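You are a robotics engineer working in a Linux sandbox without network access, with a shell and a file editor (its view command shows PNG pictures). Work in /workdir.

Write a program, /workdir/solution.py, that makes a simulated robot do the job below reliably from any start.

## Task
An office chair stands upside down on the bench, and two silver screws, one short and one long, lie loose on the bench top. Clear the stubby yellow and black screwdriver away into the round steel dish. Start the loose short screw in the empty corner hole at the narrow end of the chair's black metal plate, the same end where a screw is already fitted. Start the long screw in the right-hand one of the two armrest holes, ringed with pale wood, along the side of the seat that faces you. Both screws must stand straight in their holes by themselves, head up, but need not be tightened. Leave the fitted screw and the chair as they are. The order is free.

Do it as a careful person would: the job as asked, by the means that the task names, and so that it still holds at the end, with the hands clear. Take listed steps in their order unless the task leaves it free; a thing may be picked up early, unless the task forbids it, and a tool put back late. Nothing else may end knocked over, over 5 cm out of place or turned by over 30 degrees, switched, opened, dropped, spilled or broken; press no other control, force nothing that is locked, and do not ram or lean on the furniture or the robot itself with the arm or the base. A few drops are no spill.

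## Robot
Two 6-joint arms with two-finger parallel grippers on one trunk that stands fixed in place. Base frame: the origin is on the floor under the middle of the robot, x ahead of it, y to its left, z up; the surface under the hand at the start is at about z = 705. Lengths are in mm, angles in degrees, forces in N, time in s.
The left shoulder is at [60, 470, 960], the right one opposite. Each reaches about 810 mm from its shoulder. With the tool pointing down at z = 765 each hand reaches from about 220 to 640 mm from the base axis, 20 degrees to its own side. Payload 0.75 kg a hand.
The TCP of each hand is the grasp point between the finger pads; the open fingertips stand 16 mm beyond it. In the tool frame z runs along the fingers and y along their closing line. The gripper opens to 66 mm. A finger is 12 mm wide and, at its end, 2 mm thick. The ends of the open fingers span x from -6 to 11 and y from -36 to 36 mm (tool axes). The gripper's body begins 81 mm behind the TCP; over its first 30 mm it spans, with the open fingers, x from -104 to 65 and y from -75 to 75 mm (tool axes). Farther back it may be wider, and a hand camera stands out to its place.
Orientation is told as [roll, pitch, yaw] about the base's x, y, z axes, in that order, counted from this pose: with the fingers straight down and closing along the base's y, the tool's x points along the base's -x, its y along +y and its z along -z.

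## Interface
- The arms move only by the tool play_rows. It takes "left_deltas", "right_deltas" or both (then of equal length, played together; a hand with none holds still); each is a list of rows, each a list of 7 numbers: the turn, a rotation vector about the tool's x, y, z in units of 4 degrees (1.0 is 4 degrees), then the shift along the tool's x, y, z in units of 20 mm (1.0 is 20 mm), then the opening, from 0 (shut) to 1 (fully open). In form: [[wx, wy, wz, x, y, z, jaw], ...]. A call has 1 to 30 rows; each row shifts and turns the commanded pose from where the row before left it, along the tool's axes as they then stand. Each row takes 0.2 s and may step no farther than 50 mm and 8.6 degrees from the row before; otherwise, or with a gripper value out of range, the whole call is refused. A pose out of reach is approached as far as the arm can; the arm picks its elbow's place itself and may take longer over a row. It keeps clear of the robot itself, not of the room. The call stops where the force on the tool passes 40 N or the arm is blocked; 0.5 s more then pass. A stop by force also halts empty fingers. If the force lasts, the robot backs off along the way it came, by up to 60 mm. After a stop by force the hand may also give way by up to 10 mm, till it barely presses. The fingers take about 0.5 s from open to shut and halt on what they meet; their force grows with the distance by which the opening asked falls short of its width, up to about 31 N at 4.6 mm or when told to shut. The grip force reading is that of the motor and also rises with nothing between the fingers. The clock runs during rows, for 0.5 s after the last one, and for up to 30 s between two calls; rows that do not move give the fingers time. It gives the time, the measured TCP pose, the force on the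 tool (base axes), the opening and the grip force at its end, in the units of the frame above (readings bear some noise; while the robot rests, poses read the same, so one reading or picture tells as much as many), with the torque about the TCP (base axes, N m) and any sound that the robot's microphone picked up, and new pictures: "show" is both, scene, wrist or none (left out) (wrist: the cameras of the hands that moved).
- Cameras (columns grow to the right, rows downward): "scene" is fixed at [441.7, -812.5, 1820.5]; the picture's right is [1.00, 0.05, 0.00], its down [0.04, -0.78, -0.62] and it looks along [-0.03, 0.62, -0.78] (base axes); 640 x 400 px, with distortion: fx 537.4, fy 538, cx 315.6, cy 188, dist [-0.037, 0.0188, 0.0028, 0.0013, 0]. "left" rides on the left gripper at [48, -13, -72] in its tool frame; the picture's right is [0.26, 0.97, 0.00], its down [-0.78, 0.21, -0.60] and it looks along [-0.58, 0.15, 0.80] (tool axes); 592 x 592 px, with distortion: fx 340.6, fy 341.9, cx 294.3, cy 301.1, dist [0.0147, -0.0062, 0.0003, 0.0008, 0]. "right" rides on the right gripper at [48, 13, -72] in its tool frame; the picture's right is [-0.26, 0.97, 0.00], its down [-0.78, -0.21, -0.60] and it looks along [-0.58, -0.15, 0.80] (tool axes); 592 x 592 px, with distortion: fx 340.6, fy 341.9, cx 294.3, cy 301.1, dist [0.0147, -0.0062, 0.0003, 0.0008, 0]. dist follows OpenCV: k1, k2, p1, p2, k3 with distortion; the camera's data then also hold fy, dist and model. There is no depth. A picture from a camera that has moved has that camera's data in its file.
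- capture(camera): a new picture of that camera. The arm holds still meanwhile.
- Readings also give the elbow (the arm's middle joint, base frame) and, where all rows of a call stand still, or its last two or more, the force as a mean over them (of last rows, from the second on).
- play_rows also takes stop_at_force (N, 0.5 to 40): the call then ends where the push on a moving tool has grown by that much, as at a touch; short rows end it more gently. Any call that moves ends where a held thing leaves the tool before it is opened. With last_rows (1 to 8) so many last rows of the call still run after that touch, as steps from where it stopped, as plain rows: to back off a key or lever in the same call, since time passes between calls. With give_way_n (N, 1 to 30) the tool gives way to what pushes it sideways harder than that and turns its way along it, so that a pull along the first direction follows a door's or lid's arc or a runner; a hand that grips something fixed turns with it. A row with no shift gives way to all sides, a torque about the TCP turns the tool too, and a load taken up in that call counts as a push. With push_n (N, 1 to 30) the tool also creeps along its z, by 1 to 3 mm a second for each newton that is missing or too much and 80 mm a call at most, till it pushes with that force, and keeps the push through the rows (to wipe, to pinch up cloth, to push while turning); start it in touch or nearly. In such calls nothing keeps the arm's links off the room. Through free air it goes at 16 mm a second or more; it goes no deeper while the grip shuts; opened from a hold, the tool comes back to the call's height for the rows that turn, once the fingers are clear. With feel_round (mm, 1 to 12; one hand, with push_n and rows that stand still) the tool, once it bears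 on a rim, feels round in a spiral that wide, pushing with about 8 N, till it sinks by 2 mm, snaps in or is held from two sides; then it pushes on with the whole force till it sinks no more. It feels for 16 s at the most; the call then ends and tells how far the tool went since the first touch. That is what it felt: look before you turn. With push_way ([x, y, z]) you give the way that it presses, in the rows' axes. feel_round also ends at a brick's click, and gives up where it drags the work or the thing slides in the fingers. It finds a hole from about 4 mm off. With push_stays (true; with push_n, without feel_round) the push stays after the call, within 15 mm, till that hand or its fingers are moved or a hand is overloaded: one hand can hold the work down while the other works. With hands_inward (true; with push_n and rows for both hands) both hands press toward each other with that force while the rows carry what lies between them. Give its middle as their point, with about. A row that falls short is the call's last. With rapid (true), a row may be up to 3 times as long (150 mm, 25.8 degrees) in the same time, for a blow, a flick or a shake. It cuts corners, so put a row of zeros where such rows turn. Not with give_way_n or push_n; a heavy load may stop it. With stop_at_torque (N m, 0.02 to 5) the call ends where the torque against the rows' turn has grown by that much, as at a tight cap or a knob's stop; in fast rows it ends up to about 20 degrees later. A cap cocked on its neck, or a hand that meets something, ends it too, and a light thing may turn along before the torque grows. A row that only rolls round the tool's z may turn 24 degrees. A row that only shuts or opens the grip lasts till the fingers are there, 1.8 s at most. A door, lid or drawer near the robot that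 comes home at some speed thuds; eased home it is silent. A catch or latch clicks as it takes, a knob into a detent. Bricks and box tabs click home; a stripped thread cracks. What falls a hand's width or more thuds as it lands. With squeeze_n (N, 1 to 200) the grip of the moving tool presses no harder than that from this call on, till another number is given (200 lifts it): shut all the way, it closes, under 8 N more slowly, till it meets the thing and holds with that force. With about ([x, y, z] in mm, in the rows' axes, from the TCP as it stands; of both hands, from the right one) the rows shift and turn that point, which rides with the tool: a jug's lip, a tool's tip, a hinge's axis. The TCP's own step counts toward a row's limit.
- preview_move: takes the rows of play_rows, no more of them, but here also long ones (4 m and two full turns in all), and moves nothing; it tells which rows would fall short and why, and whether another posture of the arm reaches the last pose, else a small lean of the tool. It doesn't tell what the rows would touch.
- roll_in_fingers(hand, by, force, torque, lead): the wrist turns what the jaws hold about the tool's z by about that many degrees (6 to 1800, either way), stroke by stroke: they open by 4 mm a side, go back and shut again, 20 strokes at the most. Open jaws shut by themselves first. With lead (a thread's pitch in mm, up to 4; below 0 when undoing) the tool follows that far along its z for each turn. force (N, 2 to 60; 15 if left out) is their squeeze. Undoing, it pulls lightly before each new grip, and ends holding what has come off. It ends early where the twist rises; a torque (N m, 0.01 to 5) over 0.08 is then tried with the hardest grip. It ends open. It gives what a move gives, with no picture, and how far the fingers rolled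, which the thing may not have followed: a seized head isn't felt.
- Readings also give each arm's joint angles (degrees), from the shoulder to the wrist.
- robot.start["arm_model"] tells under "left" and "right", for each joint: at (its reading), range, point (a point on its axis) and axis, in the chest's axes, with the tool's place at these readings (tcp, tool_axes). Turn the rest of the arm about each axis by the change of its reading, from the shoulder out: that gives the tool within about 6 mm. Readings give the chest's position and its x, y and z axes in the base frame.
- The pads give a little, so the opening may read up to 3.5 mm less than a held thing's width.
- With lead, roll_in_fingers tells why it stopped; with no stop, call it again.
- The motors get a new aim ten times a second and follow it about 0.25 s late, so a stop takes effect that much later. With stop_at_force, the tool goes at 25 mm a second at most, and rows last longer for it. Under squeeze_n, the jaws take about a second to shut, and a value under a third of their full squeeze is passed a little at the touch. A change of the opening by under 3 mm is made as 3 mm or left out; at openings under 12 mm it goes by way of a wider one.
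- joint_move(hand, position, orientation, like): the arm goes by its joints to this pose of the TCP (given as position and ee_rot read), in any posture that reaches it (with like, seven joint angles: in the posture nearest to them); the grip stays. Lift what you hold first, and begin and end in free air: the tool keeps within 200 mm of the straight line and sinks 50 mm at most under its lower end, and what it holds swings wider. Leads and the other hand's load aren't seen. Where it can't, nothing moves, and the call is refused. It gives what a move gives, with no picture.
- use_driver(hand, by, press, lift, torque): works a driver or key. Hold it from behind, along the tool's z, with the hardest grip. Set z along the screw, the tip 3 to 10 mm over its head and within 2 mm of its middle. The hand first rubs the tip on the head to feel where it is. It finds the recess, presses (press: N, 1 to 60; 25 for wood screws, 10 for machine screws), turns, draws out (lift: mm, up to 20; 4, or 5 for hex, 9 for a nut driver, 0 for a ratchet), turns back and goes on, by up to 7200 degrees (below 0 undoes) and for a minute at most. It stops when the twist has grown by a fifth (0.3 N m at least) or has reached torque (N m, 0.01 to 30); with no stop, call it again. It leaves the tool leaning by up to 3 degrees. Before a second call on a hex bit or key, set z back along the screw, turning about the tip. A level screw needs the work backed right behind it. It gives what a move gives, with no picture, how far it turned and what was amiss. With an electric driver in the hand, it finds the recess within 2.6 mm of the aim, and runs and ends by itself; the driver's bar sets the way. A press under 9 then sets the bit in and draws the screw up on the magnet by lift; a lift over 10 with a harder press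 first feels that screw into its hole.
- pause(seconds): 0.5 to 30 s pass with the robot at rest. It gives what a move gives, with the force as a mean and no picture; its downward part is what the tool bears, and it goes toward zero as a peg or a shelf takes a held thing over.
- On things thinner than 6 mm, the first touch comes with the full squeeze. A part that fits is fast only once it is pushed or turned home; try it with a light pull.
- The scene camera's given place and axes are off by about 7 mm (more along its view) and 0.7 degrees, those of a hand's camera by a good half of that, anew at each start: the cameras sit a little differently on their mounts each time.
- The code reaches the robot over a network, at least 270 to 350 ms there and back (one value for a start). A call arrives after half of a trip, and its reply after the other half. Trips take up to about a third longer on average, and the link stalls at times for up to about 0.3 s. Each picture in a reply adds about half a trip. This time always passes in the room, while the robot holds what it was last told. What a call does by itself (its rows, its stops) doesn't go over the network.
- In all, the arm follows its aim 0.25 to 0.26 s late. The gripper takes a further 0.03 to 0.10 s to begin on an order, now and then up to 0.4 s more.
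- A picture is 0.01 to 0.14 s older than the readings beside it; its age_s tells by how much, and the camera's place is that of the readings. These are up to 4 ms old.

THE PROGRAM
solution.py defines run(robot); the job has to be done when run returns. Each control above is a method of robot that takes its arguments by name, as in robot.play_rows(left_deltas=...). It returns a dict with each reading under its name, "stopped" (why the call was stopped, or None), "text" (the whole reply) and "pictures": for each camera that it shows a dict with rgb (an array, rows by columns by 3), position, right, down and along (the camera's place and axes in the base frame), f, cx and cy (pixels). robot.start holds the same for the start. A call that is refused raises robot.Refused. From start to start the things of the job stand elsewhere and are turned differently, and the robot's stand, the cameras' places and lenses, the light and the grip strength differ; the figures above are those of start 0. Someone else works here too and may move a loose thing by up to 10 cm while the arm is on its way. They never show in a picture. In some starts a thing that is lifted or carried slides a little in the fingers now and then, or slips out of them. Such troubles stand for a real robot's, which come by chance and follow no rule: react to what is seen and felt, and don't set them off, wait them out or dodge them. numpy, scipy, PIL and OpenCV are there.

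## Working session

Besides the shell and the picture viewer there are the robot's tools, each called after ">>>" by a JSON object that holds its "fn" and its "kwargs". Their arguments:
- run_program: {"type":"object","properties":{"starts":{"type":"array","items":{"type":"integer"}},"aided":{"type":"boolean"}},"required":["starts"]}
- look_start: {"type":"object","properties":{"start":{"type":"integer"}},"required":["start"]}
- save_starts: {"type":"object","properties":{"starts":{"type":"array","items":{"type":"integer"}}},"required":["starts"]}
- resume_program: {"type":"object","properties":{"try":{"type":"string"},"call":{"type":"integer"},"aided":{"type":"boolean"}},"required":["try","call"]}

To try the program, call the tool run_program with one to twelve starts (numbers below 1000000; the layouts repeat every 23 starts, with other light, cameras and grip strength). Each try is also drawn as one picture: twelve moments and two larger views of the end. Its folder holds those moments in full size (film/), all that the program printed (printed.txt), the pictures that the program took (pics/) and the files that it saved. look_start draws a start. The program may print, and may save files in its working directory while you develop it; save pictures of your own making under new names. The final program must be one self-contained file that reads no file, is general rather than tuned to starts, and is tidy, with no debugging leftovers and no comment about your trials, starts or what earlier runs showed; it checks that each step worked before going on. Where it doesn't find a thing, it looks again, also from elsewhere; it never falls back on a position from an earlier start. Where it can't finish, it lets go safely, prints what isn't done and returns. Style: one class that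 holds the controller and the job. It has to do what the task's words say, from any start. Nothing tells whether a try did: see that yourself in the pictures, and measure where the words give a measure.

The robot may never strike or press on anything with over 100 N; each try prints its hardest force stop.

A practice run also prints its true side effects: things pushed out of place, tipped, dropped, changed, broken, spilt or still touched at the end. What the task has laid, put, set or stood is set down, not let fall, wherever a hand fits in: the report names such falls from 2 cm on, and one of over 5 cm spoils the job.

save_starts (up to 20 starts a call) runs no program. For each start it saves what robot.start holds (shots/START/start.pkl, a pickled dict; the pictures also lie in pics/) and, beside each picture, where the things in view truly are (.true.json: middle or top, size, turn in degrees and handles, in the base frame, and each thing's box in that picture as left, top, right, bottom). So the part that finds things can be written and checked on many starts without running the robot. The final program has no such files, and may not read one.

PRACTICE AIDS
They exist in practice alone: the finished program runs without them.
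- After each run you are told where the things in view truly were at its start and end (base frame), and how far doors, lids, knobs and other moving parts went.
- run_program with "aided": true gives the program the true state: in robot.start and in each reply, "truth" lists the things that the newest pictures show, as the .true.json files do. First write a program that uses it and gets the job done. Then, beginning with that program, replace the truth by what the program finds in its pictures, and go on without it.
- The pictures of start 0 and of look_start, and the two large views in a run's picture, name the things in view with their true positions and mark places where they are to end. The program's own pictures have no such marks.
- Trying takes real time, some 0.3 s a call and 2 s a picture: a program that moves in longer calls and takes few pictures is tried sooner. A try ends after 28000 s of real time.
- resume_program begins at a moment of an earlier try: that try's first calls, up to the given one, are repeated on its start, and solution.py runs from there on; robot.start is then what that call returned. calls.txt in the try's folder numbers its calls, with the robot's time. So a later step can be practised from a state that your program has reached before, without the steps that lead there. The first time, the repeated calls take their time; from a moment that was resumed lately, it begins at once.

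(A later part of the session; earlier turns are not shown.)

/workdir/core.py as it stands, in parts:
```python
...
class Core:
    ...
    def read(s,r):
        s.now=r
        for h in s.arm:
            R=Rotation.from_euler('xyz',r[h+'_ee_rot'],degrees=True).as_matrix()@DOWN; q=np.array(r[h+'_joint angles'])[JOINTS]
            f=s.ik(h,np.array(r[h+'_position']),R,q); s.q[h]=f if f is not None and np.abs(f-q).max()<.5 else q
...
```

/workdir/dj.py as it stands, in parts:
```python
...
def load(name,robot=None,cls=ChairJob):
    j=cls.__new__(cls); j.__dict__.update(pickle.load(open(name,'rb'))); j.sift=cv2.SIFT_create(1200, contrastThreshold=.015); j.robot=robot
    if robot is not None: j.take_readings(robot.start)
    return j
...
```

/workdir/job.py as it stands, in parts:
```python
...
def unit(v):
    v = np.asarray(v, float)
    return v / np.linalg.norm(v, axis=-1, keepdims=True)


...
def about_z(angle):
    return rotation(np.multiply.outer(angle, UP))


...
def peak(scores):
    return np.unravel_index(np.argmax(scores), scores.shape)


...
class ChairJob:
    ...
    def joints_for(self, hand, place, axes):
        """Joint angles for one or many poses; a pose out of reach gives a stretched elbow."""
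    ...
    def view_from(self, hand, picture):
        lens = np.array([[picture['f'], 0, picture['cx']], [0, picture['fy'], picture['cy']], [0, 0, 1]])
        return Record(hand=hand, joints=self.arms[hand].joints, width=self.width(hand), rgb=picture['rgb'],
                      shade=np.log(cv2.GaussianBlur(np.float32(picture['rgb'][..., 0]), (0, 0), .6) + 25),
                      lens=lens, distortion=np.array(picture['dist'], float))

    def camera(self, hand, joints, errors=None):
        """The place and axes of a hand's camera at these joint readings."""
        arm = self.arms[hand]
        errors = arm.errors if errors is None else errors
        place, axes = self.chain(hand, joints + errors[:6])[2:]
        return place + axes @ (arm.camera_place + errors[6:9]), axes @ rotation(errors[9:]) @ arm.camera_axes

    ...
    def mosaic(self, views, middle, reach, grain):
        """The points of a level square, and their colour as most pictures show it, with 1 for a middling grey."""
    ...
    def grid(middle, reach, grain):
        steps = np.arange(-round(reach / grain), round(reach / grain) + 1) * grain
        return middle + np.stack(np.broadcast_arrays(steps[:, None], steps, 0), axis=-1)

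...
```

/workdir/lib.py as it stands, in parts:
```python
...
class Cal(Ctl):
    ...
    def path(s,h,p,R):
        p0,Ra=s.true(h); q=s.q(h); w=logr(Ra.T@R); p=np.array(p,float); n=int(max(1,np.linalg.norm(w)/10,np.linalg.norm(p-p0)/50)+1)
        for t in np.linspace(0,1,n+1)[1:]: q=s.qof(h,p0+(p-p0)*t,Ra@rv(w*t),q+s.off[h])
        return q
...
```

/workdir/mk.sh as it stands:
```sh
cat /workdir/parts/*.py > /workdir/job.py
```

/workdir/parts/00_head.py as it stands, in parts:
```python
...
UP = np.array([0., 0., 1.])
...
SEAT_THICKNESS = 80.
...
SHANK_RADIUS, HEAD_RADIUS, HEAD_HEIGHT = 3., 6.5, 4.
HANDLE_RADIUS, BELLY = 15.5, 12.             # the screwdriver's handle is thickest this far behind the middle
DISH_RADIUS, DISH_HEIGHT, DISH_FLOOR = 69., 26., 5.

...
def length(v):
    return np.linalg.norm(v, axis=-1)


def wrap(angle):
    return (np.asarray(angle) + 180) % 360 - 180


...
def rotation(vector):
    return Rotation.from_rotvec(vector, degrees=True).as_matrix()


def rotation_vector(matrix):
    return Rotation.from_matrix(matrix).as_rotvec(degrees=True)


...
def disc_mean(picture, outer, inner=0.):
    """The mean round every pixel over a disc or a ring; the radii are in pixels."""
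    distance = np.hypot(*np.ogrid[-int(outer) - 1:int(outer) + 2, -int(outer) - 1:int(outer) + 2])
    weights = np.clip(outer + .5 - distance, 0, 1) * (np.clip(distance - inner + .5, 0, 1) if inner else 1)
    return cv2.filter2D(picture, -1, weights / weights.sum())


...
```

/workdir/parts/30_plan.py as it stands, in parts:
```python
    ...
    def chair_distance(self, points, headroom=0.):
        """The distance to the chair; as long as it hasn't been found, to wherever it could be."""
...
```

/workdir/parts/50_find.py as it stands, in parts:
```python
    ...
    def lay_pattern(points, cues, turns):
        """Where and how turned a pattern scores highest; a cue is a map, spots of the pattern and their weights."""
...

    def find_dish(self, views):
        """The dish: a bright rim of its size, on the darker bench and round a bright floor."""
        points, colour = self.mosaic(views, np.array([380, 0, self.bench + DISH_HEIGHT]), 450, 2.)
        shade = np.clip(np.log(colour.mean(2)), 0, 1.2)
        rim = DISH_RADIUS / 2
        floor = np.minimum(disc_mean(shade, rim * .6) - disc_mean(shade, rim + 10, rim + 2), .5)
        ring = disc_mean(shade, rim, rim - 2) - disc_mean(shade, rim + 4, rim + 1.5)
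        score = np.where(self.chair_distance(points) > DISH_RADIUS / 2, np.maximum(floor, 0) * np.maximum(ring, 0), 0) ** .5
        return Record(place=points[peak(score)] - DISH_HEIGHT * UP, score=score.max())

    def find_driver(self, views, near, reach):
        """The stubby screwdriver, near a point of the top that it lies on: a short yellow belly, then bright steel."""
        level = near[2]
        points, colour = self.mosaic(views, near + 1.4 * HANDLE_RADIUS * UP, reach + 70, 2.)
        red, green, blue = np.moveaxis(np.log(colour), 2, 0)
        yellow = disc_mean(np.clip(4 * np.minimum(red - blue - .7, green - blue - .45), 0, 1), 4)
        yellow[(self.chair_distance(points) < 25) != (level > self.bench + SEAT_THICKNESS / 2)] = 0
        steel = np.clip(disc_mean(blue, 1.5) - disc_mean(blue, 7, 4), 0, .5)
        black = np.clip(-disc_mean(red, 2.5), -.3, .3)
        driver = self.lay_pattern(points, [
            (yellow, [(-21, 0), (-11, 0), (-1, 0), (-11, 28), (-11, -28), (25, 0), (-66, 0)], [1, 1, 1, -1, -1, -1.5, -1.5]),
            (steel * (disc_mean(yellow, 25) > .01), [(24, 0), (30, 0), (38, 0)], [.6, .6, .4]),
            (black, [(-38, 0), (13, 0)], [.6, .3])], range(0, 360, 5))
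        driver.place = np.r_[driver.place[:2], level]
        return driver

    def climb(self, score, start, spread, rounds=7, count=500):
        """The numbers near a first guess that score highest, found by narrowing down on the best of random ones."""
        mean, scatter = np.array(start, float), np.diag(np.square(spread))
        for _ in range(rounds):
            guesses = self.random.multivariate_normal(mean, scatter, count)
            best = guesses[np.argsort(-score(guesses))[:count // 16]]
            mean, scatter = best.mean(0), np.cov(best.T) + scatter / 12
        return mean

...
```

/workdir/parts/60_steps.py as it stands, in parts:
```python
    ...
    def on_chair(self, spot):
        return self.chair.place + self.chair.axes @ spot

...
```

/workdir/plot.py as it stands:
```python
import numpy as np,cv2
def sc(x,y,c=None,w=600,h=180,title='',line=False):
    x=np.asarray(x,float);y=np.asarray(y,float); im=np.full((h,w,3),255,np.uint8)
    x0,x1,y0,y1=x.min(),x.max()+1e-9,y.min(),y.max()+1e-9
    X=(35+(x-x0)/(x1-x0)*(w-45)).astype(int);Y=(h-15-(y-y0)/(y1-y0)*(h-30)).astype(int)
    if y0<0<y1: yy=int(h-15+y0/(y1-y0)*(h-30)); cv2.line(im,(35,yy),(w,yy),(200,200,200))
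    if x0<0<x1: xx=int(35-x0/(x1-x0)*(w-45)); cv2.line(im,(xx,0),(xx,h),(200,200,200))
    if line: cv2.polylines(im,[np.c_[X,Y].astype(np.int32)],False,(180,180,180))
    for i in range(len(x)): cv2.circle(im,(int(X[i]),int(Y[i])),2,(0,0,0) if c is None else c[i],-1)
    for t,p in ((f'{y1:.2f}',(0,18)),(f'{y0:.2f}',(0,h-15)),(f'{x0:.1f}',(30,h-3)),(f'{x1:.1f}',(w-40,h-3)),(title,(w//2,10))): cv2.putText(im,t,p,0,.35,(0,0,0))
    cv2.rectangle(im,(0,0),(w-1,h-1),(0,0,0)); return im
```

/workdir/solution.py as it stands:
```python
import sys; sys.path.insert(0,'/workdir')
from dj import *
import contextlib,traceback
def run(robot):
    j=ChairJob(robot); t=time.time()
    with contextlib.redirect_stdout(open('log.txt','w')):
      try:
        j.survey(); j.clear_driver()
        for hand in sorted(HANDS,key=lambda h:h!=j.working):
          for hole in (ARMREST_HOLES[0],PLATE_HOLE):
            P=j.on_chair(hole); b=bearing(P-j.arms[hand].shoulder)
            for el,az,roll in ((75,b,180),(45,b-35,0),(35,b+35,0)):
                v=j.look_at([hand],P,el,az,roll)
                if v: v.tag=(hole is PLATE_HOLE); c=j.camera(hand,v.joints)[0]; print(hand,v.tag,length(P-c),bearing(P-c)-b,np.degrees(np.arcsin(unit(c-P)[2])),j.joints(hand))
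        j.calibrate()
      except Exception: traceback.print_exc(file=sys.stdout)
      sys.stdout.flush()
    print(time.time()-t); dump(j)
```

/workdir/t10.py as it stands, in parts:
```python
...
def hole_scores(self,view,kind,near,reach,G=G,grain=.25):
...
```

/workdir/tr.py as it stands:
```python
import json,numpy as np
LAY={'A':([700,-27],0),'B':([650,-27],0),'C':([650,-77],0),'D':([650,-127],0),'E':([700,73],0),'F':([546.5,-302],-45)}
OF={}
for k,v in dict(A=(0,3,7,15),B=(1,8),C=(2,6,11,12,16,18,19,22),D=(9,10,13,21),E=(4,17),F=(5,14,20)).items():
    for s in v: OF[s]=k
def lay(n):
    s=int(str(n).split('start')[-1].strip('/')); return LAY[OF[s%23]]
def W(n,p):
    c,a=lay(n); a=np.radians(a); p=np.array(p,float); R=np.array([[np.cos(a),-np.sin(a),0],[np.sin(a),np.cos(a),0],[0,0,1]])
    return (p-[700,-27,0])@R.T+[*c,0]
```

View /workdir/m.png

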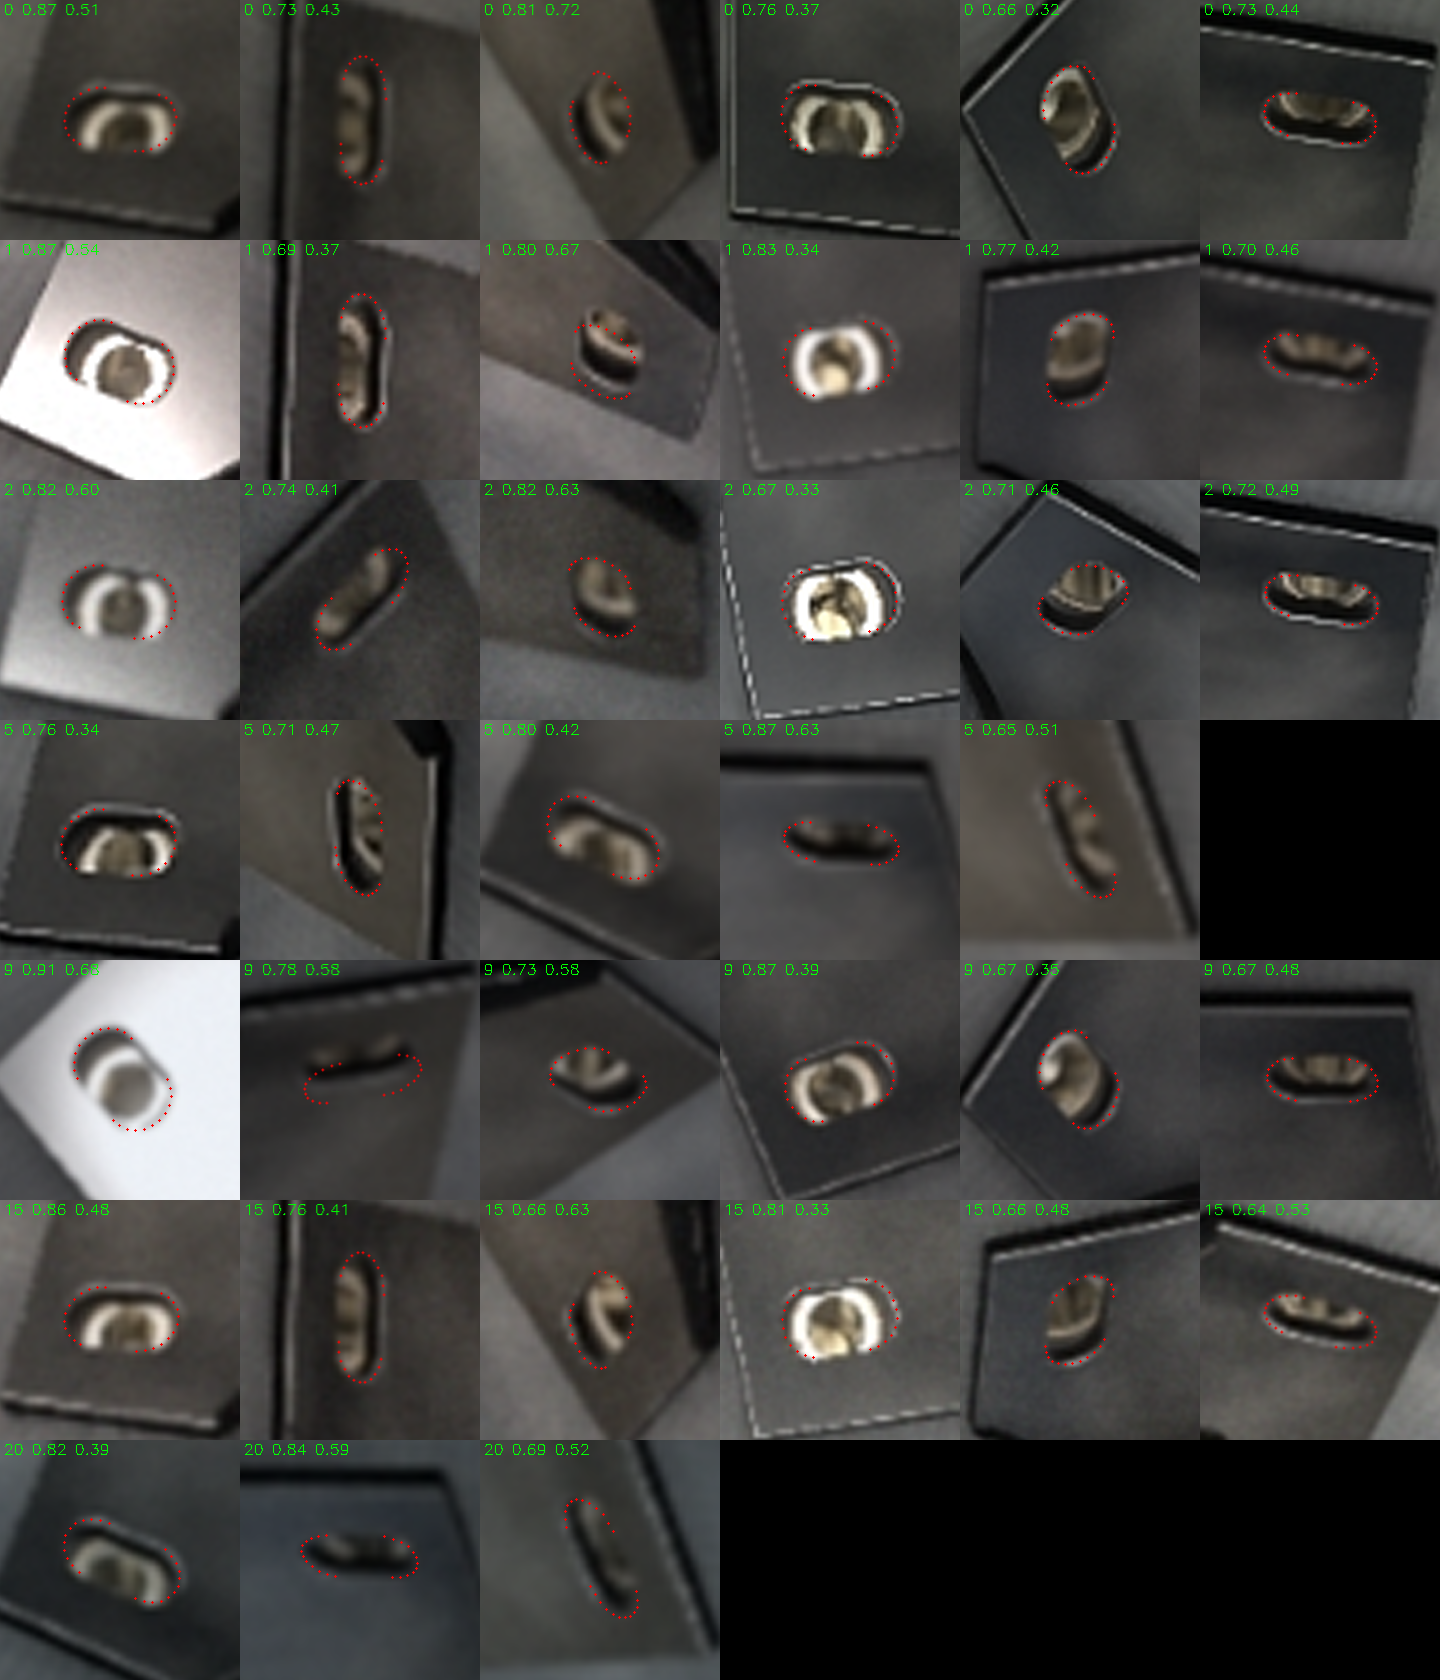

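```bash
cd /workdir && cat > t11.py <<'E'
from t10 import *
from scipy.optimize import minimize
data=[]
for s in (0,1,2,5,9,15,20):
    j=load(f'runs/028_start{s}/state.pkl'); j.chair.axes=about_z(lay(s)[1])
    P=W(f'028_start{s}',np.array([641,80,788.]))
    for v in j.views:
        if getattr(v,'tag',None)==True:
            pts,sc=hole_scores(j,v,'plate',P,25); X=pts[peak(sc)]
            c=j.camera(v.hand,v.joints)[0]
            if unit(c-X)[2]>.6: data.append((j,v,X))
print(len(data))
def f(G): return np.mean([hole_scores(j,v,'plate',X,2.5,G)[1].max() for j,v,X in data])
g=dict(G)
for it in range(2):
  for k,vals in dict(half=(2,2.5,3,3.5),r=(3.5,3.75,4,4.25,4.5),depth=(2,2.5,3,3.5),ring=(4.5,5,5.5,6),bore=(3,3.25,3.5,3.75),off=(-1,-.5,0,.5,1),blur=(.6,.8,1,1.3),bev=(.2,.4,.6),turn=(-12,-6,0,6,12)).items():
    r=[f({**g,k:x}) for x in vals]; g[k]=vals[int(np.argmax(r))]; print(k,vals,np.round(r,3).tolist(),flush=True)
print(g)
E
time python t11.py
```

```text
22
half (2, 2.5, 3, 3.5) [0.728, 0.772, 0.777, 0.75]
r (3.5, 3.75, 4, 4.25, 4.5) [0.725, 0.771, 0.777, 0.74, 0.687]
depth (2, 2.5, 3, 3.5) [0.765, 0.777, 0.777, 0.761]
ring (4.5, 5, 5.5, 6) [0.745, 0.777, 0.787, 0.761]
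bore (3, 3.25, 3.5, 3.75) [0.774, 0.784, 0.787, 0.778]
off (-1, -0.5, 0, 0.5, 1) [0.761, 0.782, 0.787, 0.764, 0.728]
blur (0.6, 0.8, 1, 1.3) [0.787, 0.794, 0.787, 0.759]
bev (0.2, 0.4, 0.6) [0.791, 0.794, 0.786]
turn (-12, -6, 0, 6, 12) [0.698, 0.767, 0.794, 0.757, 0.685]
half (2, 2.5, 3, 3.5) [0.734, 0.785, 0.794, 0.766]
r (3.5, 3.75, 4, 4.25, 4.5) [0.743, 0.79, 0.794, 0.757, 0.7]
depth (2, 2.5, 3, 3.5) [0.778, 0.794, 0.797, 0.774]
ring (4.5, 5, 5.5, 6) [0.745, 0.78, 0.797, 0.772]
bore (3, 3.25, 3.5, 3.75) [0.782, 0.794, 0.797, 0.787]
off (-1, -0.5, 0, 0.5, 1) [0.763, 0.79, 0.797, 0.773, 0.736]
blur (0.6, 0.8, 1, 1.3) [0.789, 0.797, 0.79, 0.762]
bev (0.2, 0.4, 0.6) [0.79, 0.797, 0.791]
turn (-12, -6, 0, 6, 12) [0.699, 0.769, 0.797, 0.761, 0.687]
{'half': 3, 'r': 4, 'depth': 3, 'ring': 5.5, 'bore': 3.5, 'off': 0, 'blur': 0.8, 'bev': 0.4, 'turn': 0}
real	0m57.559s
user	1m53.204s
sys	0m0.631s
```

```bash
cd /workdir && ls -lt dev | head -30; ls runs; wc -l dv.py core.py
```

```text
total 160544
-rw-r--r-- 1 agent agent      2492 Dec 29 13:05 sfm7.py
-rw-r--r-- 1 agent agent       469 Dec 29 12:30 int.py
-rw-r--r-- 1 agent agent       965 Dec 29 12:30 stair2.py
-rw-r--r-- 1 agent agent       480 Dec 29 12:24 stair.py
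-rw-r--r-- 1 agent agent      1222 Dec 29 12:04 dyn.py
-rw-r--r-- 1 agent agent      1074 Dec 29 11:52 lag.py
-rw-r--r-- 1 agent agent      2356 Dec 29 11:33 sfm6.py
-rw-r--r-- 1 agent agent  17606326 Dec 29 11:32 map.pkl
-rw-r--r-- 1 agent agent       967 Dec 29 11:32 sfm5.py
-rw-r--r-- 1 agent agent  17606326 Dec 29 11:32 sfm4.pkl
-rw-r--r-- 1 agent agent      1852 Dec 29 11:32 sfm4.py
-rw-r--r-- 1 agent agent       589 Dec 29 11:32 sfm3.py
-rw-r--r-- 1 agent agent  17606292 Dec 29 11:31 sfm2.pkl
-rw-r--r-- 1 agent agent      3565 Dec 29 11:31 sfm2.py
-rw-r--r-- 1 agent agent 111516337 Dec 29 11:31 sfm1.pkl
-rw-r--r-- 1 agent agent      2118 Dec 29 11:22 sfm1.py
003_start0
004_start0
005_start0
005_start23
005_start46
006_start23
007_start23
008_start23
009_start23
010_start23
011_start23
012_start23
013_start23
014_start23
015_start23
016_start23
017_start23
018_start23
019_start23
020_start23
021_start23
022_start23
023_start23
024_start23
025_start23
026_start23
027_start0
027_start1
027_start15
027_start2
027_start20
027_start4
027_start5
027_start9
028_start0
028_start1
028_start15
028_start2
028_start20
028_start4
028_start5
028_start9
  28 dv.py
  95 core.py
 123 total
```

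```bash
cd /workdir && cat dev/int.py dv.py; ls runs/021_start23 runs/021_start23/pics runs/022_start23/pics runs/026_start23; python - <<'E'
import glob,cv2,numpy as np
f=sorted(glob.glob('runs/021_start23/pics/*.png'))+sorted(glob.glob('runs/022_start23/pics/*.png'))
f=[x for x in f if 'scene' not in x and '/000' not in x][:12]
print(f)
ims=[cv2.resize(cv2.imread(x),(400,400),interpolation=cv2.INTER_AREA) for x in f]
ims+=[ims[0]*0]*(-len(ims)%4)
cv2.imwrite('m.png',np.vstack([np.hstack(ims[i:i+4]) for i in range(0,len(ims),4)]))
E
```

```text
import sys,pickle; sys.path.insert(0,'/workdir')
import numpy as np,cv2
from plot import sc
L=pickle.load(open(sys.argv[1],'rb')); E=np.vstack([l[2] for l in L]); C=[{.7:(255,0,0),1.:(0,150,0),1.4:(0,0,255)}[l[1]] for l in L for _ in l[2]]
cv2.imwrite('m.png',np.vstack([sc(range(len(E)),E[:,k],C,1900,300,line=True) for k in range(3)]))
np.set_printoptions(precision=1,linewidth=200)
for g in (.7,1,1.4): print(g,np.sqrt(np.mean([l[2]**2 for l in L if l[1]==g],0)).T)
import sys,os
from core import *
np.set_printoptions(suppress=True,linewidth=200,precision=1)
OFF23={'left':[0.54,-0.39,0.45,-0.03,-2.72,1.47],'right':[-0.7,0.03,0.07,0.5,0.16,0.43]};G23=np.array([-4.26,1.78,1.11,-0.15,0.01,0.42,0.39])
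def A(p):
    p=np.array(p,float); x=p-[450,0,750]; return p-(G23[:3]+np.cross(np.radians(G23[3:6]),x)+G23[6]*x/100)
class Dev(Core):
    def __init__(s,robot,state=None):
        super().__init__(robot,robot.start if 'arm_model' in robot.start else pickle.load(open('/workdir/shots/23/start.pkl','rb')))
        s.off={h:np.array(v) for h,v in OFF23.items()}; s.n=0
        if state: s.lead,s.jaw=pickle.load(open(state,'rb'))
    def save(s,name='state.pkl'): pickle.dump((s.lead,s.jaw),open(name,'wb'))
    def fine(s,h,g,t,R,tol=.7,tries=5):
        g=np.array(g,float)
        for i in range(tries):
            p,Rn=s.pose(h); e=p+Rn@g-t
            if np.linalg.norm(e)<tol: break
            s.nudge(h,g,t,R)
        s.rep(h,g,t,R,f'fine{i}')
    def rep(s,h,g,t,R,tag=''):
        p,Rn=s.pose(h); print(h[0],tag,s.now['clock'],'err',p+Rn@g-t,rotvec(Rn@R.T),'w',s.now[h+'_width'],'q',s.q[h].round().astype(int))
    def tell(s,cam,name,what):
        r=s.robot.capture(camera=cam); cv2.imwrite(name+'.png',r['pictures'][cam]['rgb'][...,::-1]); pickle.dump((r['pictures'][cam],s.q,s.now['text']),open(name+'.pkl','wb'))
        T=[t for t in r['truth'] if t['name']==what and t['centre'][0]<745]
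        print('   ',name,[(t['centre'],t['tilt'],t['yaw']) for t in T]); return T[0] if T else None
    def to(s,h,p,R,**kw): return s.swing(h,s.ik(h,np.array(p,float),R,s.q[h]),**kw)
def aimed(az,tilt,close):
    z=leaning(az,tilt)[:,2]; a=rz(close-90)[:,0]; y=unit(np.cross(z,a)); y*=np.sign(y@rz(close)[:,0]); return np.c_[np.cross(y,z),y,z]
runs/021_start23:
calls.txt
film
film.png
p10.pkl
p10.png
p11.pkl
p11.png
p12.pkl
p12.png
p13.pkl
p13.png
p14.pkl
p14.png
p15.pkl
p15.png
p16.pkl
p16.png
p17.pkl
p17.png
p18.pkl
p18.png
p19.pkl
p19.png
p20.pkl
p20.png
p21.pkl
p21.png
p22.pkl
p22.png
p23.pkl
p23.png
p6.pkl
p6.png
p7.pkl
p7.png
p8.pkl
p8.png
p9.pkl
p9.png
pics
printed.txt
r.pkl
r.png
solution.py
state.pkl
state2.pkl
t-30.pkl
t-30.png
t-40.pkl
t-40.png
t-50.pkl
t-50.png
t-60.pkl
t-60.png
t-70.pkl
t-70.png
t-80.pkl
t-80.png

runs/021_start23/pics:
079_left.json
079_left.png
089_left.json
089_left.png
092_left.json
092_left.png
094_left.json
094_left.png
096_left.json
096_left.png
098_left.json
098_left.png
101_left.json
101_left.png
103_left.json
103_left.png
105_left.json
105_left.png
107_left.json
107_left.png
109_left.json
109_left.png
112_left.json
112_left.png
114_left.json
114_left.png
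116_left.json
116_left.png
118_left.json
118_left.png
121_left.json
121_left.png
123_left.json
123_left.png
125_left.json
125_left.png
127_left.json
127_left.png
129_left.json
129_left.png
132_left.json
132_left.png
134_left.json
134_left.png
136_left.json
136_left.png
139_left.json
139_left.png
141_left.json
141_left.png
144_left.json
144_left.png

runs/022_start23/pics:
145_left.json
145_left.png
157_right.json
157_right.png
160_right.json
160_right.png
163_right.json
163_right.png
166_right.json
166_right.png
168_right.json
168_right.png
170_right.json
170_right.png

runs/026_start23:
a.pkl
a.png
b.pkl
b.png
c0.pkl
c0.png
c1.pkl
c1.png
c2.pkl
c2.png
calls.txt
d.pkl
d.png
e.pkl
e.png
film
film.png
pics
printed.txt
solution.py
['runs/021_start23/pics/079_left.png', 'runs/021_start23/pics/089_left.png', 'runs/021_start23/pics/092_left.png', 'runs/021_start23/pics/094_left.png', 'runs/021_start23/pics/096_left.png', 'runs/021_start23/pics/098_left.png', 'runs/021_start23/pics/101_left.png', 'runs/021_start23/pics/103_left.png', 'runs/021_start23/pics/105_left.png', 'runs/021_start23/pics/107_left.png', 'runs/021_start23/pics/109_left.png', 'runs/021_start23/pics/112_left.png']
```

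View /workdir/m.png

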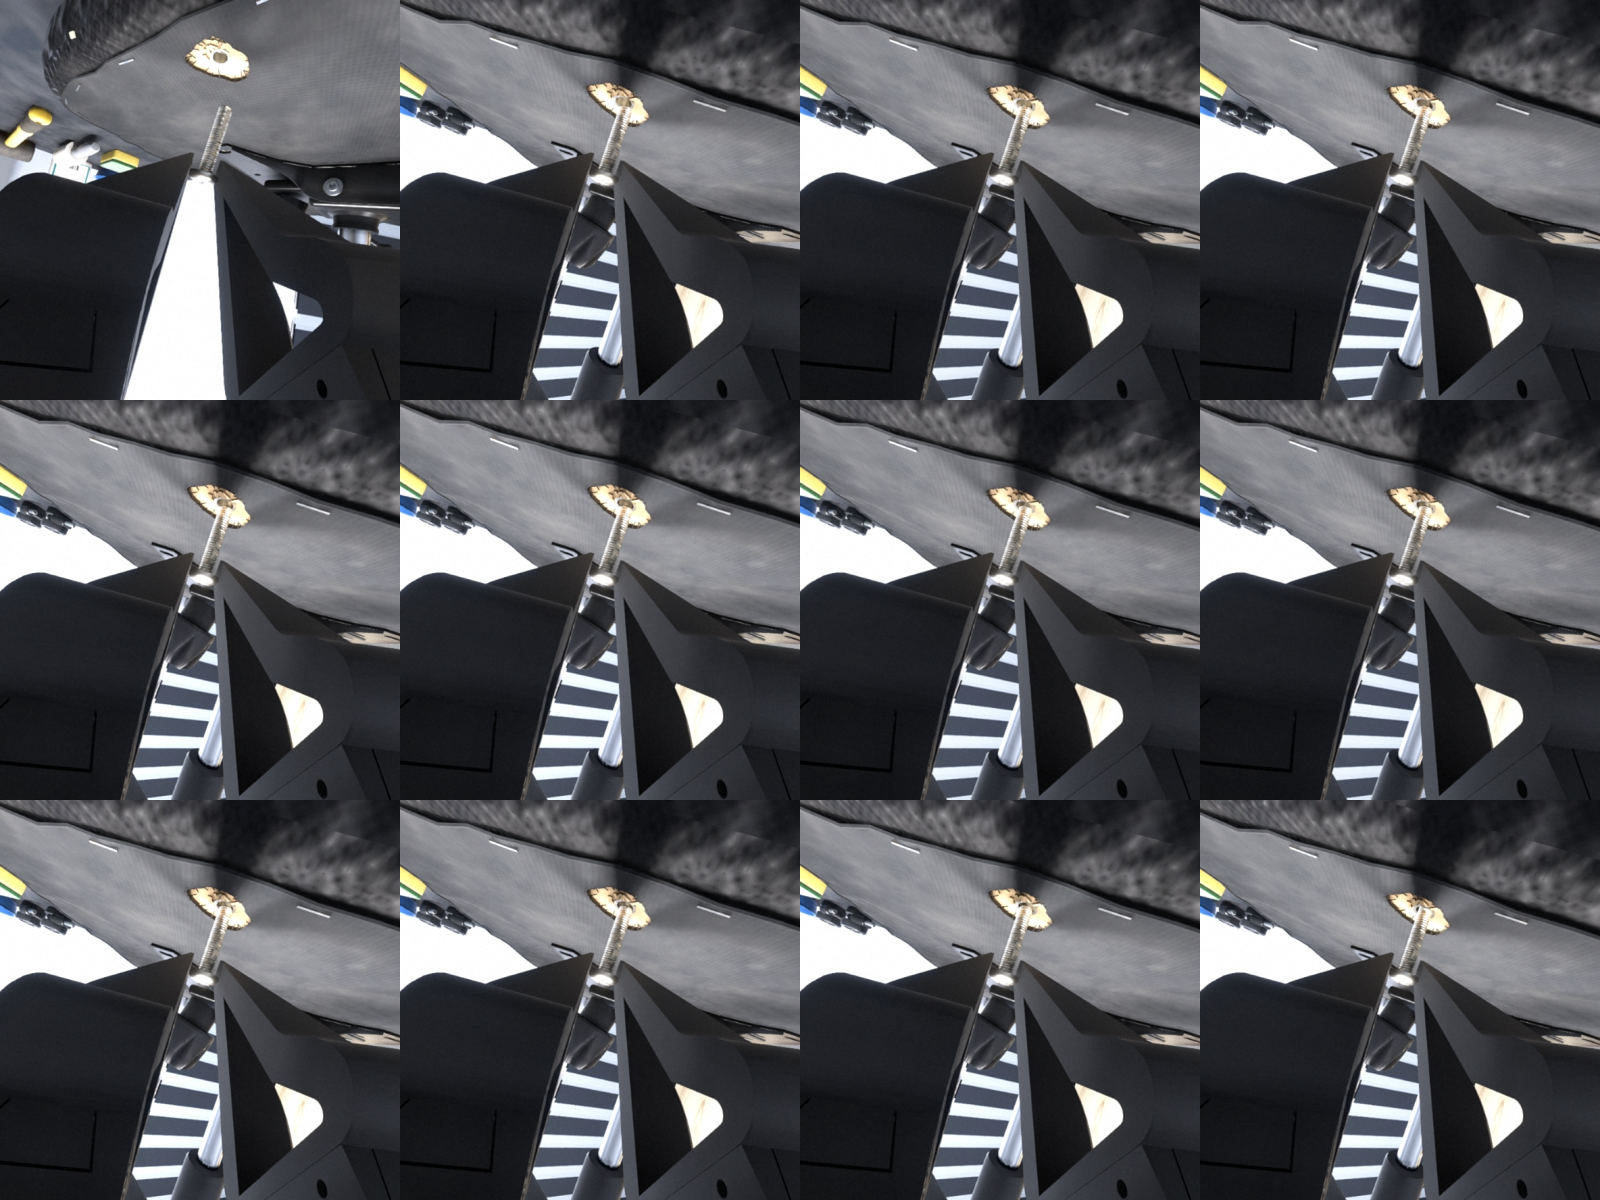

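```bash
cd /workdir && for r in 016 020 021 026; do echo "=== $r"; cat runs/${r}_start23/solution.py; cut -c1-170 runs/${r}_start23/printed.txt | head -24; done
```

```text
=== 016
import sys; sys.path.insert(0,'/workdir')
from dv import *
def run(robot):
    c=Dev(robot); h='right'
    R=aimed(43,14,73); p=A([497,-50.5,804])
    c.to(h,[330,-200,900],leaning(43,0)); c.to(h,p-R[:,2]*60,R); c.line(h,p-R[:,2]*8,R,step=10); c.fine(h,[0,0,0],p,R,1.5,2)
    print(c.grip(h,0,squeeze_n=200)); c.line(h,p+[-10,-10,60],R); c.tell(h,'a','stubby screwdriver')
    d=A([298,-227,730])+(p-A([515,-56,804])); R=leaning(-17,0)
    c.line(h,d+[0,0,130],R); c.line(h,d+[0,0,10],R); c.fine(h,[0,0,0],d,R,1.5,2); c.grip(h,.8); c.line(h,d+[0,0,170],R); c.tell(h,'b','stubby screwdriver')
    h='left'; R=leaning(-22,0); head=A([335-13.9,86+5.6,711.5]); g=np.array([0,0,10.]); p=head-R@g
    c.to(h,[350,200,880],leaning(-45,0),jaw=.45); c.to(h,p+[0,0,60],R); c.line(h,p+[0,0,12],R,step=10)
    for dz in (6,2,0): c.fine(h,g,head+[0,0,dz],R,.8,3)
    c.tell(h,'c','long screw'); print(c.grip(h,0)); c.tell(h,'d','long screw'); c.line(h,p+[0,0,50],R); c.tell(h,'e','long screw')
    head=A([390,110,711.5]); R=leaning(-45,0); p=head-R@g; c.line(h,p+[0,0,50],R); c.line(h,p+[0,0,10],R,step=10)
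    for dz in (4,0): c.fine(h,g,head+[0,0,dz],R,.8,3)
    c.grip(h,.45); c.line(h,p+[0,0,80],R); t=c.tell(h,'e2','long screw')
    R=leaning(-45,34,180); head=A(np.array(t['centre'])-15*rz(-45)[:,0]); head[2]=A([0,0,711.5]+head*[1,1,0])[2]; p=head-R@g
    c.to(h,p+[0,0,90],leaning(-45,20,170)); c.line(h,p+[0,0,50],leaning(-35,34,180)); R=leaning(-35,34,180); c.line(h,p+[0,0,12],R,step=10)
    for dz in (6,2,0): c.fine(h,g,head+[0,0,dz],R,.8,3)
    c.tell(h,'c2','long screw'); print(c.grip(h,0)); c.tell(h,'d2','long screw'); c.line(h,p+[0,0,150],R); c.tell(h,'e3','long screw')
    R=leaning(-50,47); c.to(h,A([450,10,870]),R); c.tell(h,'f','long screw')
    c.to(h,A([503,-57,860]),R); t=c.tell(h,'g','long screw'); print(c.pose(h)[0]-A(t['centre'])); c.save()
r fine1 10.2 err [0.5 0.4 5.7] [ 0.5 -0.   0. ] w 65.9 q [44 52 56  0 57 61]
32.1
    a [([499.0, -66.0, 848.0], 89, -39.0)]
r fine1 21.2 err [1.6 0.7 0.9] [ 0.1 -0.1 -0.2] w 32.1 q [ 49  29 124  -1  27  65]
    b [([298.0, -224.0, 726.0], 90, 64.0)]
l fine2 36.1 err [-0.  -0.2  0.3] [ 0.4  0.4 -0.2] w 30.0 q [54 44 90  0 49 31]
l fine2 38.5 err [ 0.2 -0.4  0.2] [ 0.5  0.3 -0.2] w 30.0 q [54 45 90  0 49 31]
l fine2 42.0 err [ 0.7 -0.7  0.8] [-0.1 -0.  -0. ] w 30.0 q [54 45 90  0 48 31]
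    c [([335.0, 86.0, 710.0], 84, -90.0)]
11.3
    d [([335.0, 87.0, 710.0], 84, -93.0)]
    e [([332.0, 86.0, 758.0], 83, -93.0)]
l fine1 50.6 err [-0.6 -0.1  0.3] [-0.  -0.  -0.1] w 11.3 q [47 48 82  0 53  1]
l fine2 54.2 err [ 0.1 -0.8  1. ] [0.  0.  0.1] w 11.3 q [47 49 81  0 53  1]
    e2 [([399.0, 100.0, 710.0], 84, -117.0)]
l fine2 69.0 err [-0.2  0.3  0. ] [0.3 0.2 0.5] w 29.4 q [  51   40  112 -113   13  -54]
l fine2 72.5 err [ 1.5  1.7 -0.4] [ 0.7 -0.6  0.9] w 29.4 q [  51   40  112 -115   14  -52]
l fine2 76.1 err [-0.2 -2.4  1.6] [ 0.4  0.1 -0.1] w 29.0 q [  51   40  111 -115   13  -52]
    c2 [([399.0, 100.0, 710.0], 84, -117.0)]
11.5
    d2 [([398.0, 95.0, 710.0], 85, -86.0)]
    e3 [([402.0, 104.0, 859.0], 85, -83.0)]
    f [([455.0, 7.0, 842.0], 8, 125.0)]
    g [([508.0, -57.0, 832.0], 8, 125.0)]
=== 020
import sys; sys.path.insert(0,'/workdir')
from dv import *
def run(robot):
    c=Dev(robot); h='left'; rng=np.random.default_rng(0); g=np.array([25,0,30.]); log=[]
    c.to(h,[350,200,900],leaning(-45,10),jaw=.2)
    for name,x,az in (('AH-25',[510,-65],-25),('AH-50',[510,-65],-50),('PH-10',[641,80],-10),('near',[460,60],-20)):
        R=leaning(az,50); c.to(h,np.r_[x,880]-R@g,R); u=unit(np.r_[x,0]-[60,470,0]); B=np.array([u,np.cross(UP,u),UP])
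        for gain in (.7,1.,1.4):
          for rep in range(3):
            t=np.r_[x,830.]; c.line(h,t+[0,0,35]-R@g,R); c.line(h,t-R@g,R,step=10); E=[]
            for i in range(16):
                p,Rn=c.pose(h); e=t-(p+Rn@g); E.append(B@e)
                if i==8: t[:2]+=unit(rng.normal(size=2))*2; e=t-(p+Rn@g)
                c.shift(h,np.r_[gain*e[:2],-.8]); t[2]-=.8
            log.append((name,gain,np.array(E)))
    pickle.dump(log,open('st.pkl','wb'))
=== 021
import sys; sys.path.insert(0,'/workdir')
from dv import *
def run(robot):
    c=Dev(robot,'/workdir/runs/016_start23/state.pkl'); h='left'; N='long screw'
    a,tip=pickle.load(open('/workdir/runs/017_start23/tip.pkl','rb')); cen=tip-17*a; a=unit(a+[0,.05,0]); tip=cen+17*a
    def RR(az):
        R=leaning(az,50); d=R@a; return rot(np.degrees(np.cross(d,-UP)))@R
    R=RR(-20); hole=A([510,-65,785])+[-.86,.6,0]; c.line(h,hole+[0,0,45]-R@tip,R); c.line(h,hole+[0,0,14]-R@tip,R,step=10)
    for i in range(40):
        p,Rn=c.pose(h); e=p+Rn@tip-hole; print(i,e,'lead',(c.lead[h]*10).round(),c.now['left_ft_force'])
        if e[2]<3: c.tell(h,f'p{i}',N)
        if e[2]<-4: break
        c.shift(h,np.r_[-.7*e[:2]*(e[2]>-2),-1 if e[2]>1 or e[2]<-1.5 else -.2])
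    else: return
    c.save(); hole[:2]=(p+Rn@tip)[:2]
    for az in range(-30,-81,-10):
        R=RR(az); c.line(h,hole+[0,0,-6]-R@tip,R,turn=3); c.rep(h,tip,hole,R); c.tell(h,f't{az}',N)
    c.grip(h,.4); c.robot.pause(seconds=2); c.tell(h,'r',N); c.save('state2.pkl')
0 [-0.8 -0.6 13.7] lead [-2.  5.  4. -1. -3.  1.] [1.3, -4.3, 4.7]
1 [-0.5  0.1 11. ] lead [-2.  3.  6. -4. -4.  4.] [-1.5, 0.1, 4.5]
2 [-0.2  0.1 10.8] lead [-2.  5.  4. -2. -3.  2.] [0.5, -1.6, 5.0]
3 [-0.2  0.6  9.3] lead [-1.  5.  2. -3. -3.  3.] [-1.6, 0.6, 5.7]
4 [-0.5  1.1  6.3] lead [-1.  4.  1. -2. -3.  2.] [-5.1, 8.1, 6.4]
5 [-0.5  1.2  4.6] lead [-1.  5. -2. -1. -2.  2.] [-9.2, 11.9, 6.4]
6 [-0.4  1.3  2.1] lead [-1.  5. -4.  0. -2. -0.] [-11.8, 17.2, 5.8]
    p6 [([510.0, -62.0, 804.0], 2, 155.0)]
7 [0.3 0.6 1. ] lead [-1.  5. -5.  3. -1. -4.] [-12.0, 17.9, 5.1]
    p7 [([510.0, -63.0, 803.0], 2, 155.0)]
8 [0.5 0.5 1. ] lead [-0.  5. -5.  3. -1. -3.] [-9.4, 13.4, 6.0]
    p8 [([511.0, -63.0, 803.0], 2, 155.0)]
9 [0.6 0.3 1.1] lead [ 1.  6. -6.  2.  1. -2.] [-9.6, 15.3, 5.9]
    p9 [([511.0, -63.0, 803.0], 2, 155.0)]
10 [0.7 0.2 1.1] lead [ 1.  6. -4.  0. -0. -1.] [-6.1, 10.4, 4.2]
    p10 [([511.0, -64.0, 803.0], 2, 155.0)]
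11 [ 0.7  0.1 -0.1] lead [ 1.  5. -2. -1. -2.  1.] [-7.4, 11.2, 6.1]
    p11 [([511.0, -64.0, 802.0], 2, 155.0)]
12 [ 0.7 -0.1 -0.1] lead [ 2.  5. -1. -3. -1.  4.] [-6.3, 9.9, 5.6]
    p12 [([511.0, -64.0, 802.0], 2, 155.0)]
13 [ 0.8 -0.1 -0.1] lead [ 2.  4.  0. -1. -1.  1.] [-3.1, 5.7, 4.2]
    p13 [([511.0, -64.0, 802.0], 2, 155.0)]
14 [ 0.9 -0.2 -0.1] lead [ 2.  3.  3. -3. -2.  5.] [-2.8, 7.0, 5.0]
    p14 [([511.0, -64.0, 802.0], 2, 155.0)]
=== 026
import sys; sys.path.insert(0,'/workdir')
from dv import *
def run(robot):
    c=Dev(robot,'/workdir/runs/021_start23/state.pkl'); h='left'; N='long screw'
    c.tell(h,'a',N)
    for j in (.3,): c.grip(h,j); print(c.now['left_width']); c.tell(h,'b',N)
    for k in range(3): robot.pause(seconds=2); c.tell(h,f'c{k}',N)
    c.grip(h,.6); p,R=c.pose(h); c.line(h,p-R[:,2]*30,R,step=8); c.tell(h,'d',N); robot.pause(seconds=30); c.tell(h,'e',N)
    a [([510.0, -64.0, 798.0], 2, 154.0)]
19.5
    b [([510.0, -64.0, 797.0], 3, 156.0)]
    c0 [([510.0, -64.0, 797.0], 3, 156.0)]
    c1 [([510.0, -64.0, 797.0], 3, 156.0)]
    c2 [([510.0, -64.0, 797.0], 3, 156.0)]
    d [([510.0, -64.0, 797.0], 3, 156.0)]
    e [([510.0, -64.0, 797.0], 3, 156.0)]
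```

```bash
cd /workdir && python - <<'E'
import re
p='parts/50_find.py'; s=open(p).read()
a=s.index('    def find_dish('); b=s.index('    def climb(')
new='''    def find_dish(self, views):
        """The dish: round edges of its rim and floor, each at its own height, however the steel happens to shine."""
        scores = []
        for radius, height in (DISH_RADIUS, DISH_HEIGHT), (FLOOR_RADIUS, DISH_FLOOR):
            points, colour = self.mosaic(views, np.array([380, 0, self.bench + height]), 480, 2.)
            down, right = np.gradient(cv2.GaussianBlur(np.log(colour.mean(2)), (0, 0), .7))
            edges = (down + 1j * right) ** 2 / (np.hypot(down, right) + .03) ** 2
            offsets = self.grid(np.zeros(3), radius + 8, 2.) @ [1, 1j, 0]
            ring = np.exp(-((np.abs(offsets) - radius) / 3) ** 2)
            ring = ring / ring.sum() * np.exp(2j * np.angle(offsets))
            scores.append(cv2.filter2D(edges.real, -1, ring.real) + cv2.filter2D(edges.imag, -1, ring.imag))
        score = np.sqrt(np.prod(np.maximum(scores, 0), axis=0)) * (self.chair_distance(points) > DISH_RADIUS / 2)
        return Record(place=points[peak(score)] - DISH_FLOOR * UP, score=score.max(), second=score[length(points-points[peak(score)])>25].max())

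    def find_driver(self, views, near, reach):
        """The stubby screwdriver on a level top: a yellow belly between black collars and yellow rings, then bright steel."""
        points, colour = self.mosaic(views, near + 1.3 * HANDLE_RADIUS * UP, reach + 70, 1.5)
        red, green, blue = np.moveaxis(np.log(np.float32(colour)), 2, 0)
        yellow = np.clip(5 * (np.minimum(red, green) - blue - np.abs(red - green) / 2 - .3), 0, 1)
        yellow[(self.chair_distance(points) < 25) != (near[2] > self.bench + SEAT_THICKNESS / 2)] = 0
        steel = np.clip(disc_mean(blue, 2) - disc_mean(blue, 8, 5), 0, .5) * (disc_mean(yellow, 25) > .01)
        belly = [(-5, -7), (-5, 7), (4, -7), (4, 7), (12, -4), (12, 4)]
        rings = [(-27.5, -8), (-27.5, 0), (-27.5, 8), (30, -4), (30, 4)]
        plain = [(-19, -8), (-19, 0), (-19, 8), (0, -23), (0, 23), (20, -18), (20, 18), (42, 0), (42, -14), (42, 14), (-42, 0)]
        driver = self.lay_pattern(points, [(np.minimum(disc_mean(yellow, 3.5), .5), belly, [1] * 6),
                                           (np.minimum(disc_mean(yellow, 2), .15), rings, [2] * 5),
                                           (disc_mean(yellow, 1.5), plain, [-1] * 11),
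                                           (steel, [(38, 0), (47, 0)], [.7, .7])], range(0, 360, 4))
        driver.place = np.r_[driver.place[:2], near[2]]
        driver.grip, driver.bank, driver.opening = driver.place + HANDLE_RADIUS * UP, 24., 54.
        return driver

'''
open(p,'w').write(s[:a]+new+s[b:])
p='parts/00_head.py'; s=open(p).read()
s=s.replace("HANDLE_RADIUS, BELLY = 15.5, 12.             # the screwdriver's handle is thickest this far behind the middle","HANDLE_RADIUS, BELLY = 15.5, 20.             # the screwdriver's handle is thickest this far behind its middle")
s=s.replace("DISH_RADIUS, DISH_HEIGHT, DISH_FLOOR = 69., 26., 5.","DISH_RADIUS, DISH_HEIGHT, FLOOR_RADIUS, DISH_FLOOR = 69., 26., 52., 5.")
open(p,'w').write(s)
E
sh mk.sh
cat >> dj.py <<'E'
def view_of(j,path,width=66):
    import json
    d=json.load(open(path[:-4]+'.json')); hand='left' if 'left' in os.path.basename(path) else 'right'; arm=j.arms[hand]
    R=rotation(rotation_vector(np.c_[d['right'],d['down'],d['along']]))@arm.camera_axes.T; p=np.array(d['position'])-R@arm.camera_place
    d['rgb']=cv2.imread(path)[...,::-1].copy(); v=j.view_from(hand,d); v.joints=j.joints_for(hand,p,R); v.width=width
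    return v
E
cat > t12.py <<'E'
from dj import *
from tr import W,lay
import glob
D={0:(298,-227),1:(264,-156),2:(247,-211,262,-288),4:(303,-51),5:(223,-42),9:(249,-186),15:(312,-184),20:(234,-73,304,-85)}
for s in D:
    j=load(f'runs/028_start{s}/state.pkl'); f=[x for x in sorted(glob.glob(f'runs/028_start{s}/pics/*.png')) if 'scene' not in x]
    print('==',s,D[s]); P=W(s,[515,-56,785.])
    def dd(vs,near,reach):
        t=time.time(); d=j.find_driver(vs,near,reach); return '%s h%d %.2f (%.1fs)'%(((d.place-P)@about_z(lay(s)[1]))[:2].round(),wrap(d.heading-lay(s)[1]),d.score,time.time()-t)
    def di(vs):
        t=time.time(); d=j.find_dish(vs); return '%s %.2f/%.2f'%(d.place[:2],d.score,d.second)
    vs=[view_of(j,x,w) for x,w in zip(f[16:21],(66,66,54,32,66))]
    print(' dish',di(j.views[:16]),*[di([vs[k]]) for k in (0,3,4) if k<len(vs)])
    print(' drv',dd(j.views[:16],j.on_chair(np.array([-100,0,0])),250),*[dd([vs[k]],P,130) for k in (1,2) if k<len(vs)], 'bench',dd(j.views[:16],np.array([400,0,705.]),400), dd([vs[1]],P-80*UP,130))
    if len(vs)>4: d=j.find_driver([vs[4]],np.r_[D[s][-2:],710.],100); print(' in dish',d.place,d.heading,d.score)
E
python t12.py
```

```text
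== 0 (298, -227)
 dish [ 302. -228.] 0.48/0.31 [ 304. -232.] 0.38/0.17 [ 304. -228.] 0.29/0.18 [ 304. -230.] 0.39/0.22
 drv [-28.  -5.] h-8 4.11 (0.8s) [-14.   3.] h-28 4.79 (0.2s) [-14.   3.] h-28 4.47 (0.2s) bench [  -7. -406.] h-8 3.60 (1.9s) [-200. -200.] h0 0.00 (0.2s)
 in dish [ 299.5 -228.5  710. ] 204 4.8682055
== 1 (264, -156)
 dish [ 256. -154.] 0.43/0.23 [ 264. -152.] 0.28/0.18 [ 258. -152.] 0.23/0.13 [ 252. -154.] 0.34/0.25
 drv [-29.  -5.] h-116 3.95 (1.0s) [-22.   2.] h-28 5.14 (0.2s) [-20.  12.] h-32 4.52 (0.2s) bench [ -16. -403.] h-12 3.60 (1.7s) [-200. -200.] h0 0.00 (0.2s)
 in dish [ 264.  -154.5  710. ] 156 4.264925
== 2 (247, -211, 262, -288)
 dish [ 250. -210.] 0.42/0.22 [ 266. -288.] 0.17/0.12 [ 262. -292.] 0.18/0.17 [ 264. -292.] 0.18/0.17
 drv [-26.  -2.] h8 4.21 (0.8s) [-18.   4.] h-24 4.83 (0.2s) [-16.   4.] h-28 4.85 (0.2s) bench [-534. -364.] h0 0.00 (1.8s) [-200. -200.] h0 0.00 (0.2s)
 in dish [  92.5 -457.5  710. ] 0 0.0
== 4 (303, -51)
 dish [302. -46.] 0.42/0.21 [306. -42.] 0.32/0.21
 drv [-30.   7.] h-100 3.69 (0.8s) [-20.  14.] h-24 3.92 (0.2s) bench [  -2. -386.] h-32 3.78 (1.8s) [-200. -200.] h0 0.00 (0.2s)
== 5 (223, -42)
 dish [230. -46.] 0.29/0.17 [228. -48.] 0.36/0.17 [222. -40.] 0.18/0.12 [230. -46.] 0.32/0.26
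 drv [-18.  -1.] h-23 4.61 (0.8s) [-13.   4.] h-31 5.01 (0.2s) [-15.   4.] h-31 3.98 (0.2s) bench [ 22. 458.] h45 0.01 (1.8s) [   0. -282.] h45 0.00 (0.2s)
 in dish [229.  -43.5 710. ] 8 3.4225614
== 9 (249, -186)
 dish [ 248. -186.] 0.45/0.20 [ 248. -184.] 0.33/0.21 [ 232. -172.] 0.14/0.13 [ 246. -186.] 0.44/0.30
 drv [-36.  -4.] h-4 3.81 (0.8s) [-22.   4.] h-28 4.98 (0.2s) [-20.  12.] h-36 4.66 (0.2s) bench [-534. -314.] h0 0.00 (1.7s) [-200. -200.] h0 0.00 (0.2s)
 in dish [ 246. -183.  710.] 236 4.223366
== 15 (312, -184)
 dish [ 310. -180.] 0.46/0.27 [ 314. -186.] 0.34/0.18 [ 308. -182.] 0.27/0.16 [ 310. -182.] 0.40/0.25
 drv [-37.  -2.] h4 3.97 (0.8s) [-20.  10.] h-28 4.75 (0.2s) [-21.   9.] h-24 4.28 (0.2s) bench [  -4. -394.] h-32 3.71 (1.7s) [-200. -200.] h0 0.00 (0.2s)
 in dish [ 315.  -188.5  710. ] 0 4.8483315
== 20 (234, -73, 304, -85)
 dish [232. -72.] 0.31/0.20 [306. -90.] 0.20/0.12 [  20. -158.] 0.19/0.19 [ 264. -108.] 0.16/0.14
 drv [-31.  -1.] h-15 4.57 (0.8s) [-25.   8.] h-27 5.07 (0.2s) [-23.   8.] h-27 4.04 (0.2s) bench [-288.  210.] h-3 0.09 (1.7s) [   0. -282.] h45 0.00 (0.2s)
 in dish [266.5 -68.5 710. ] 224 4.556714
```

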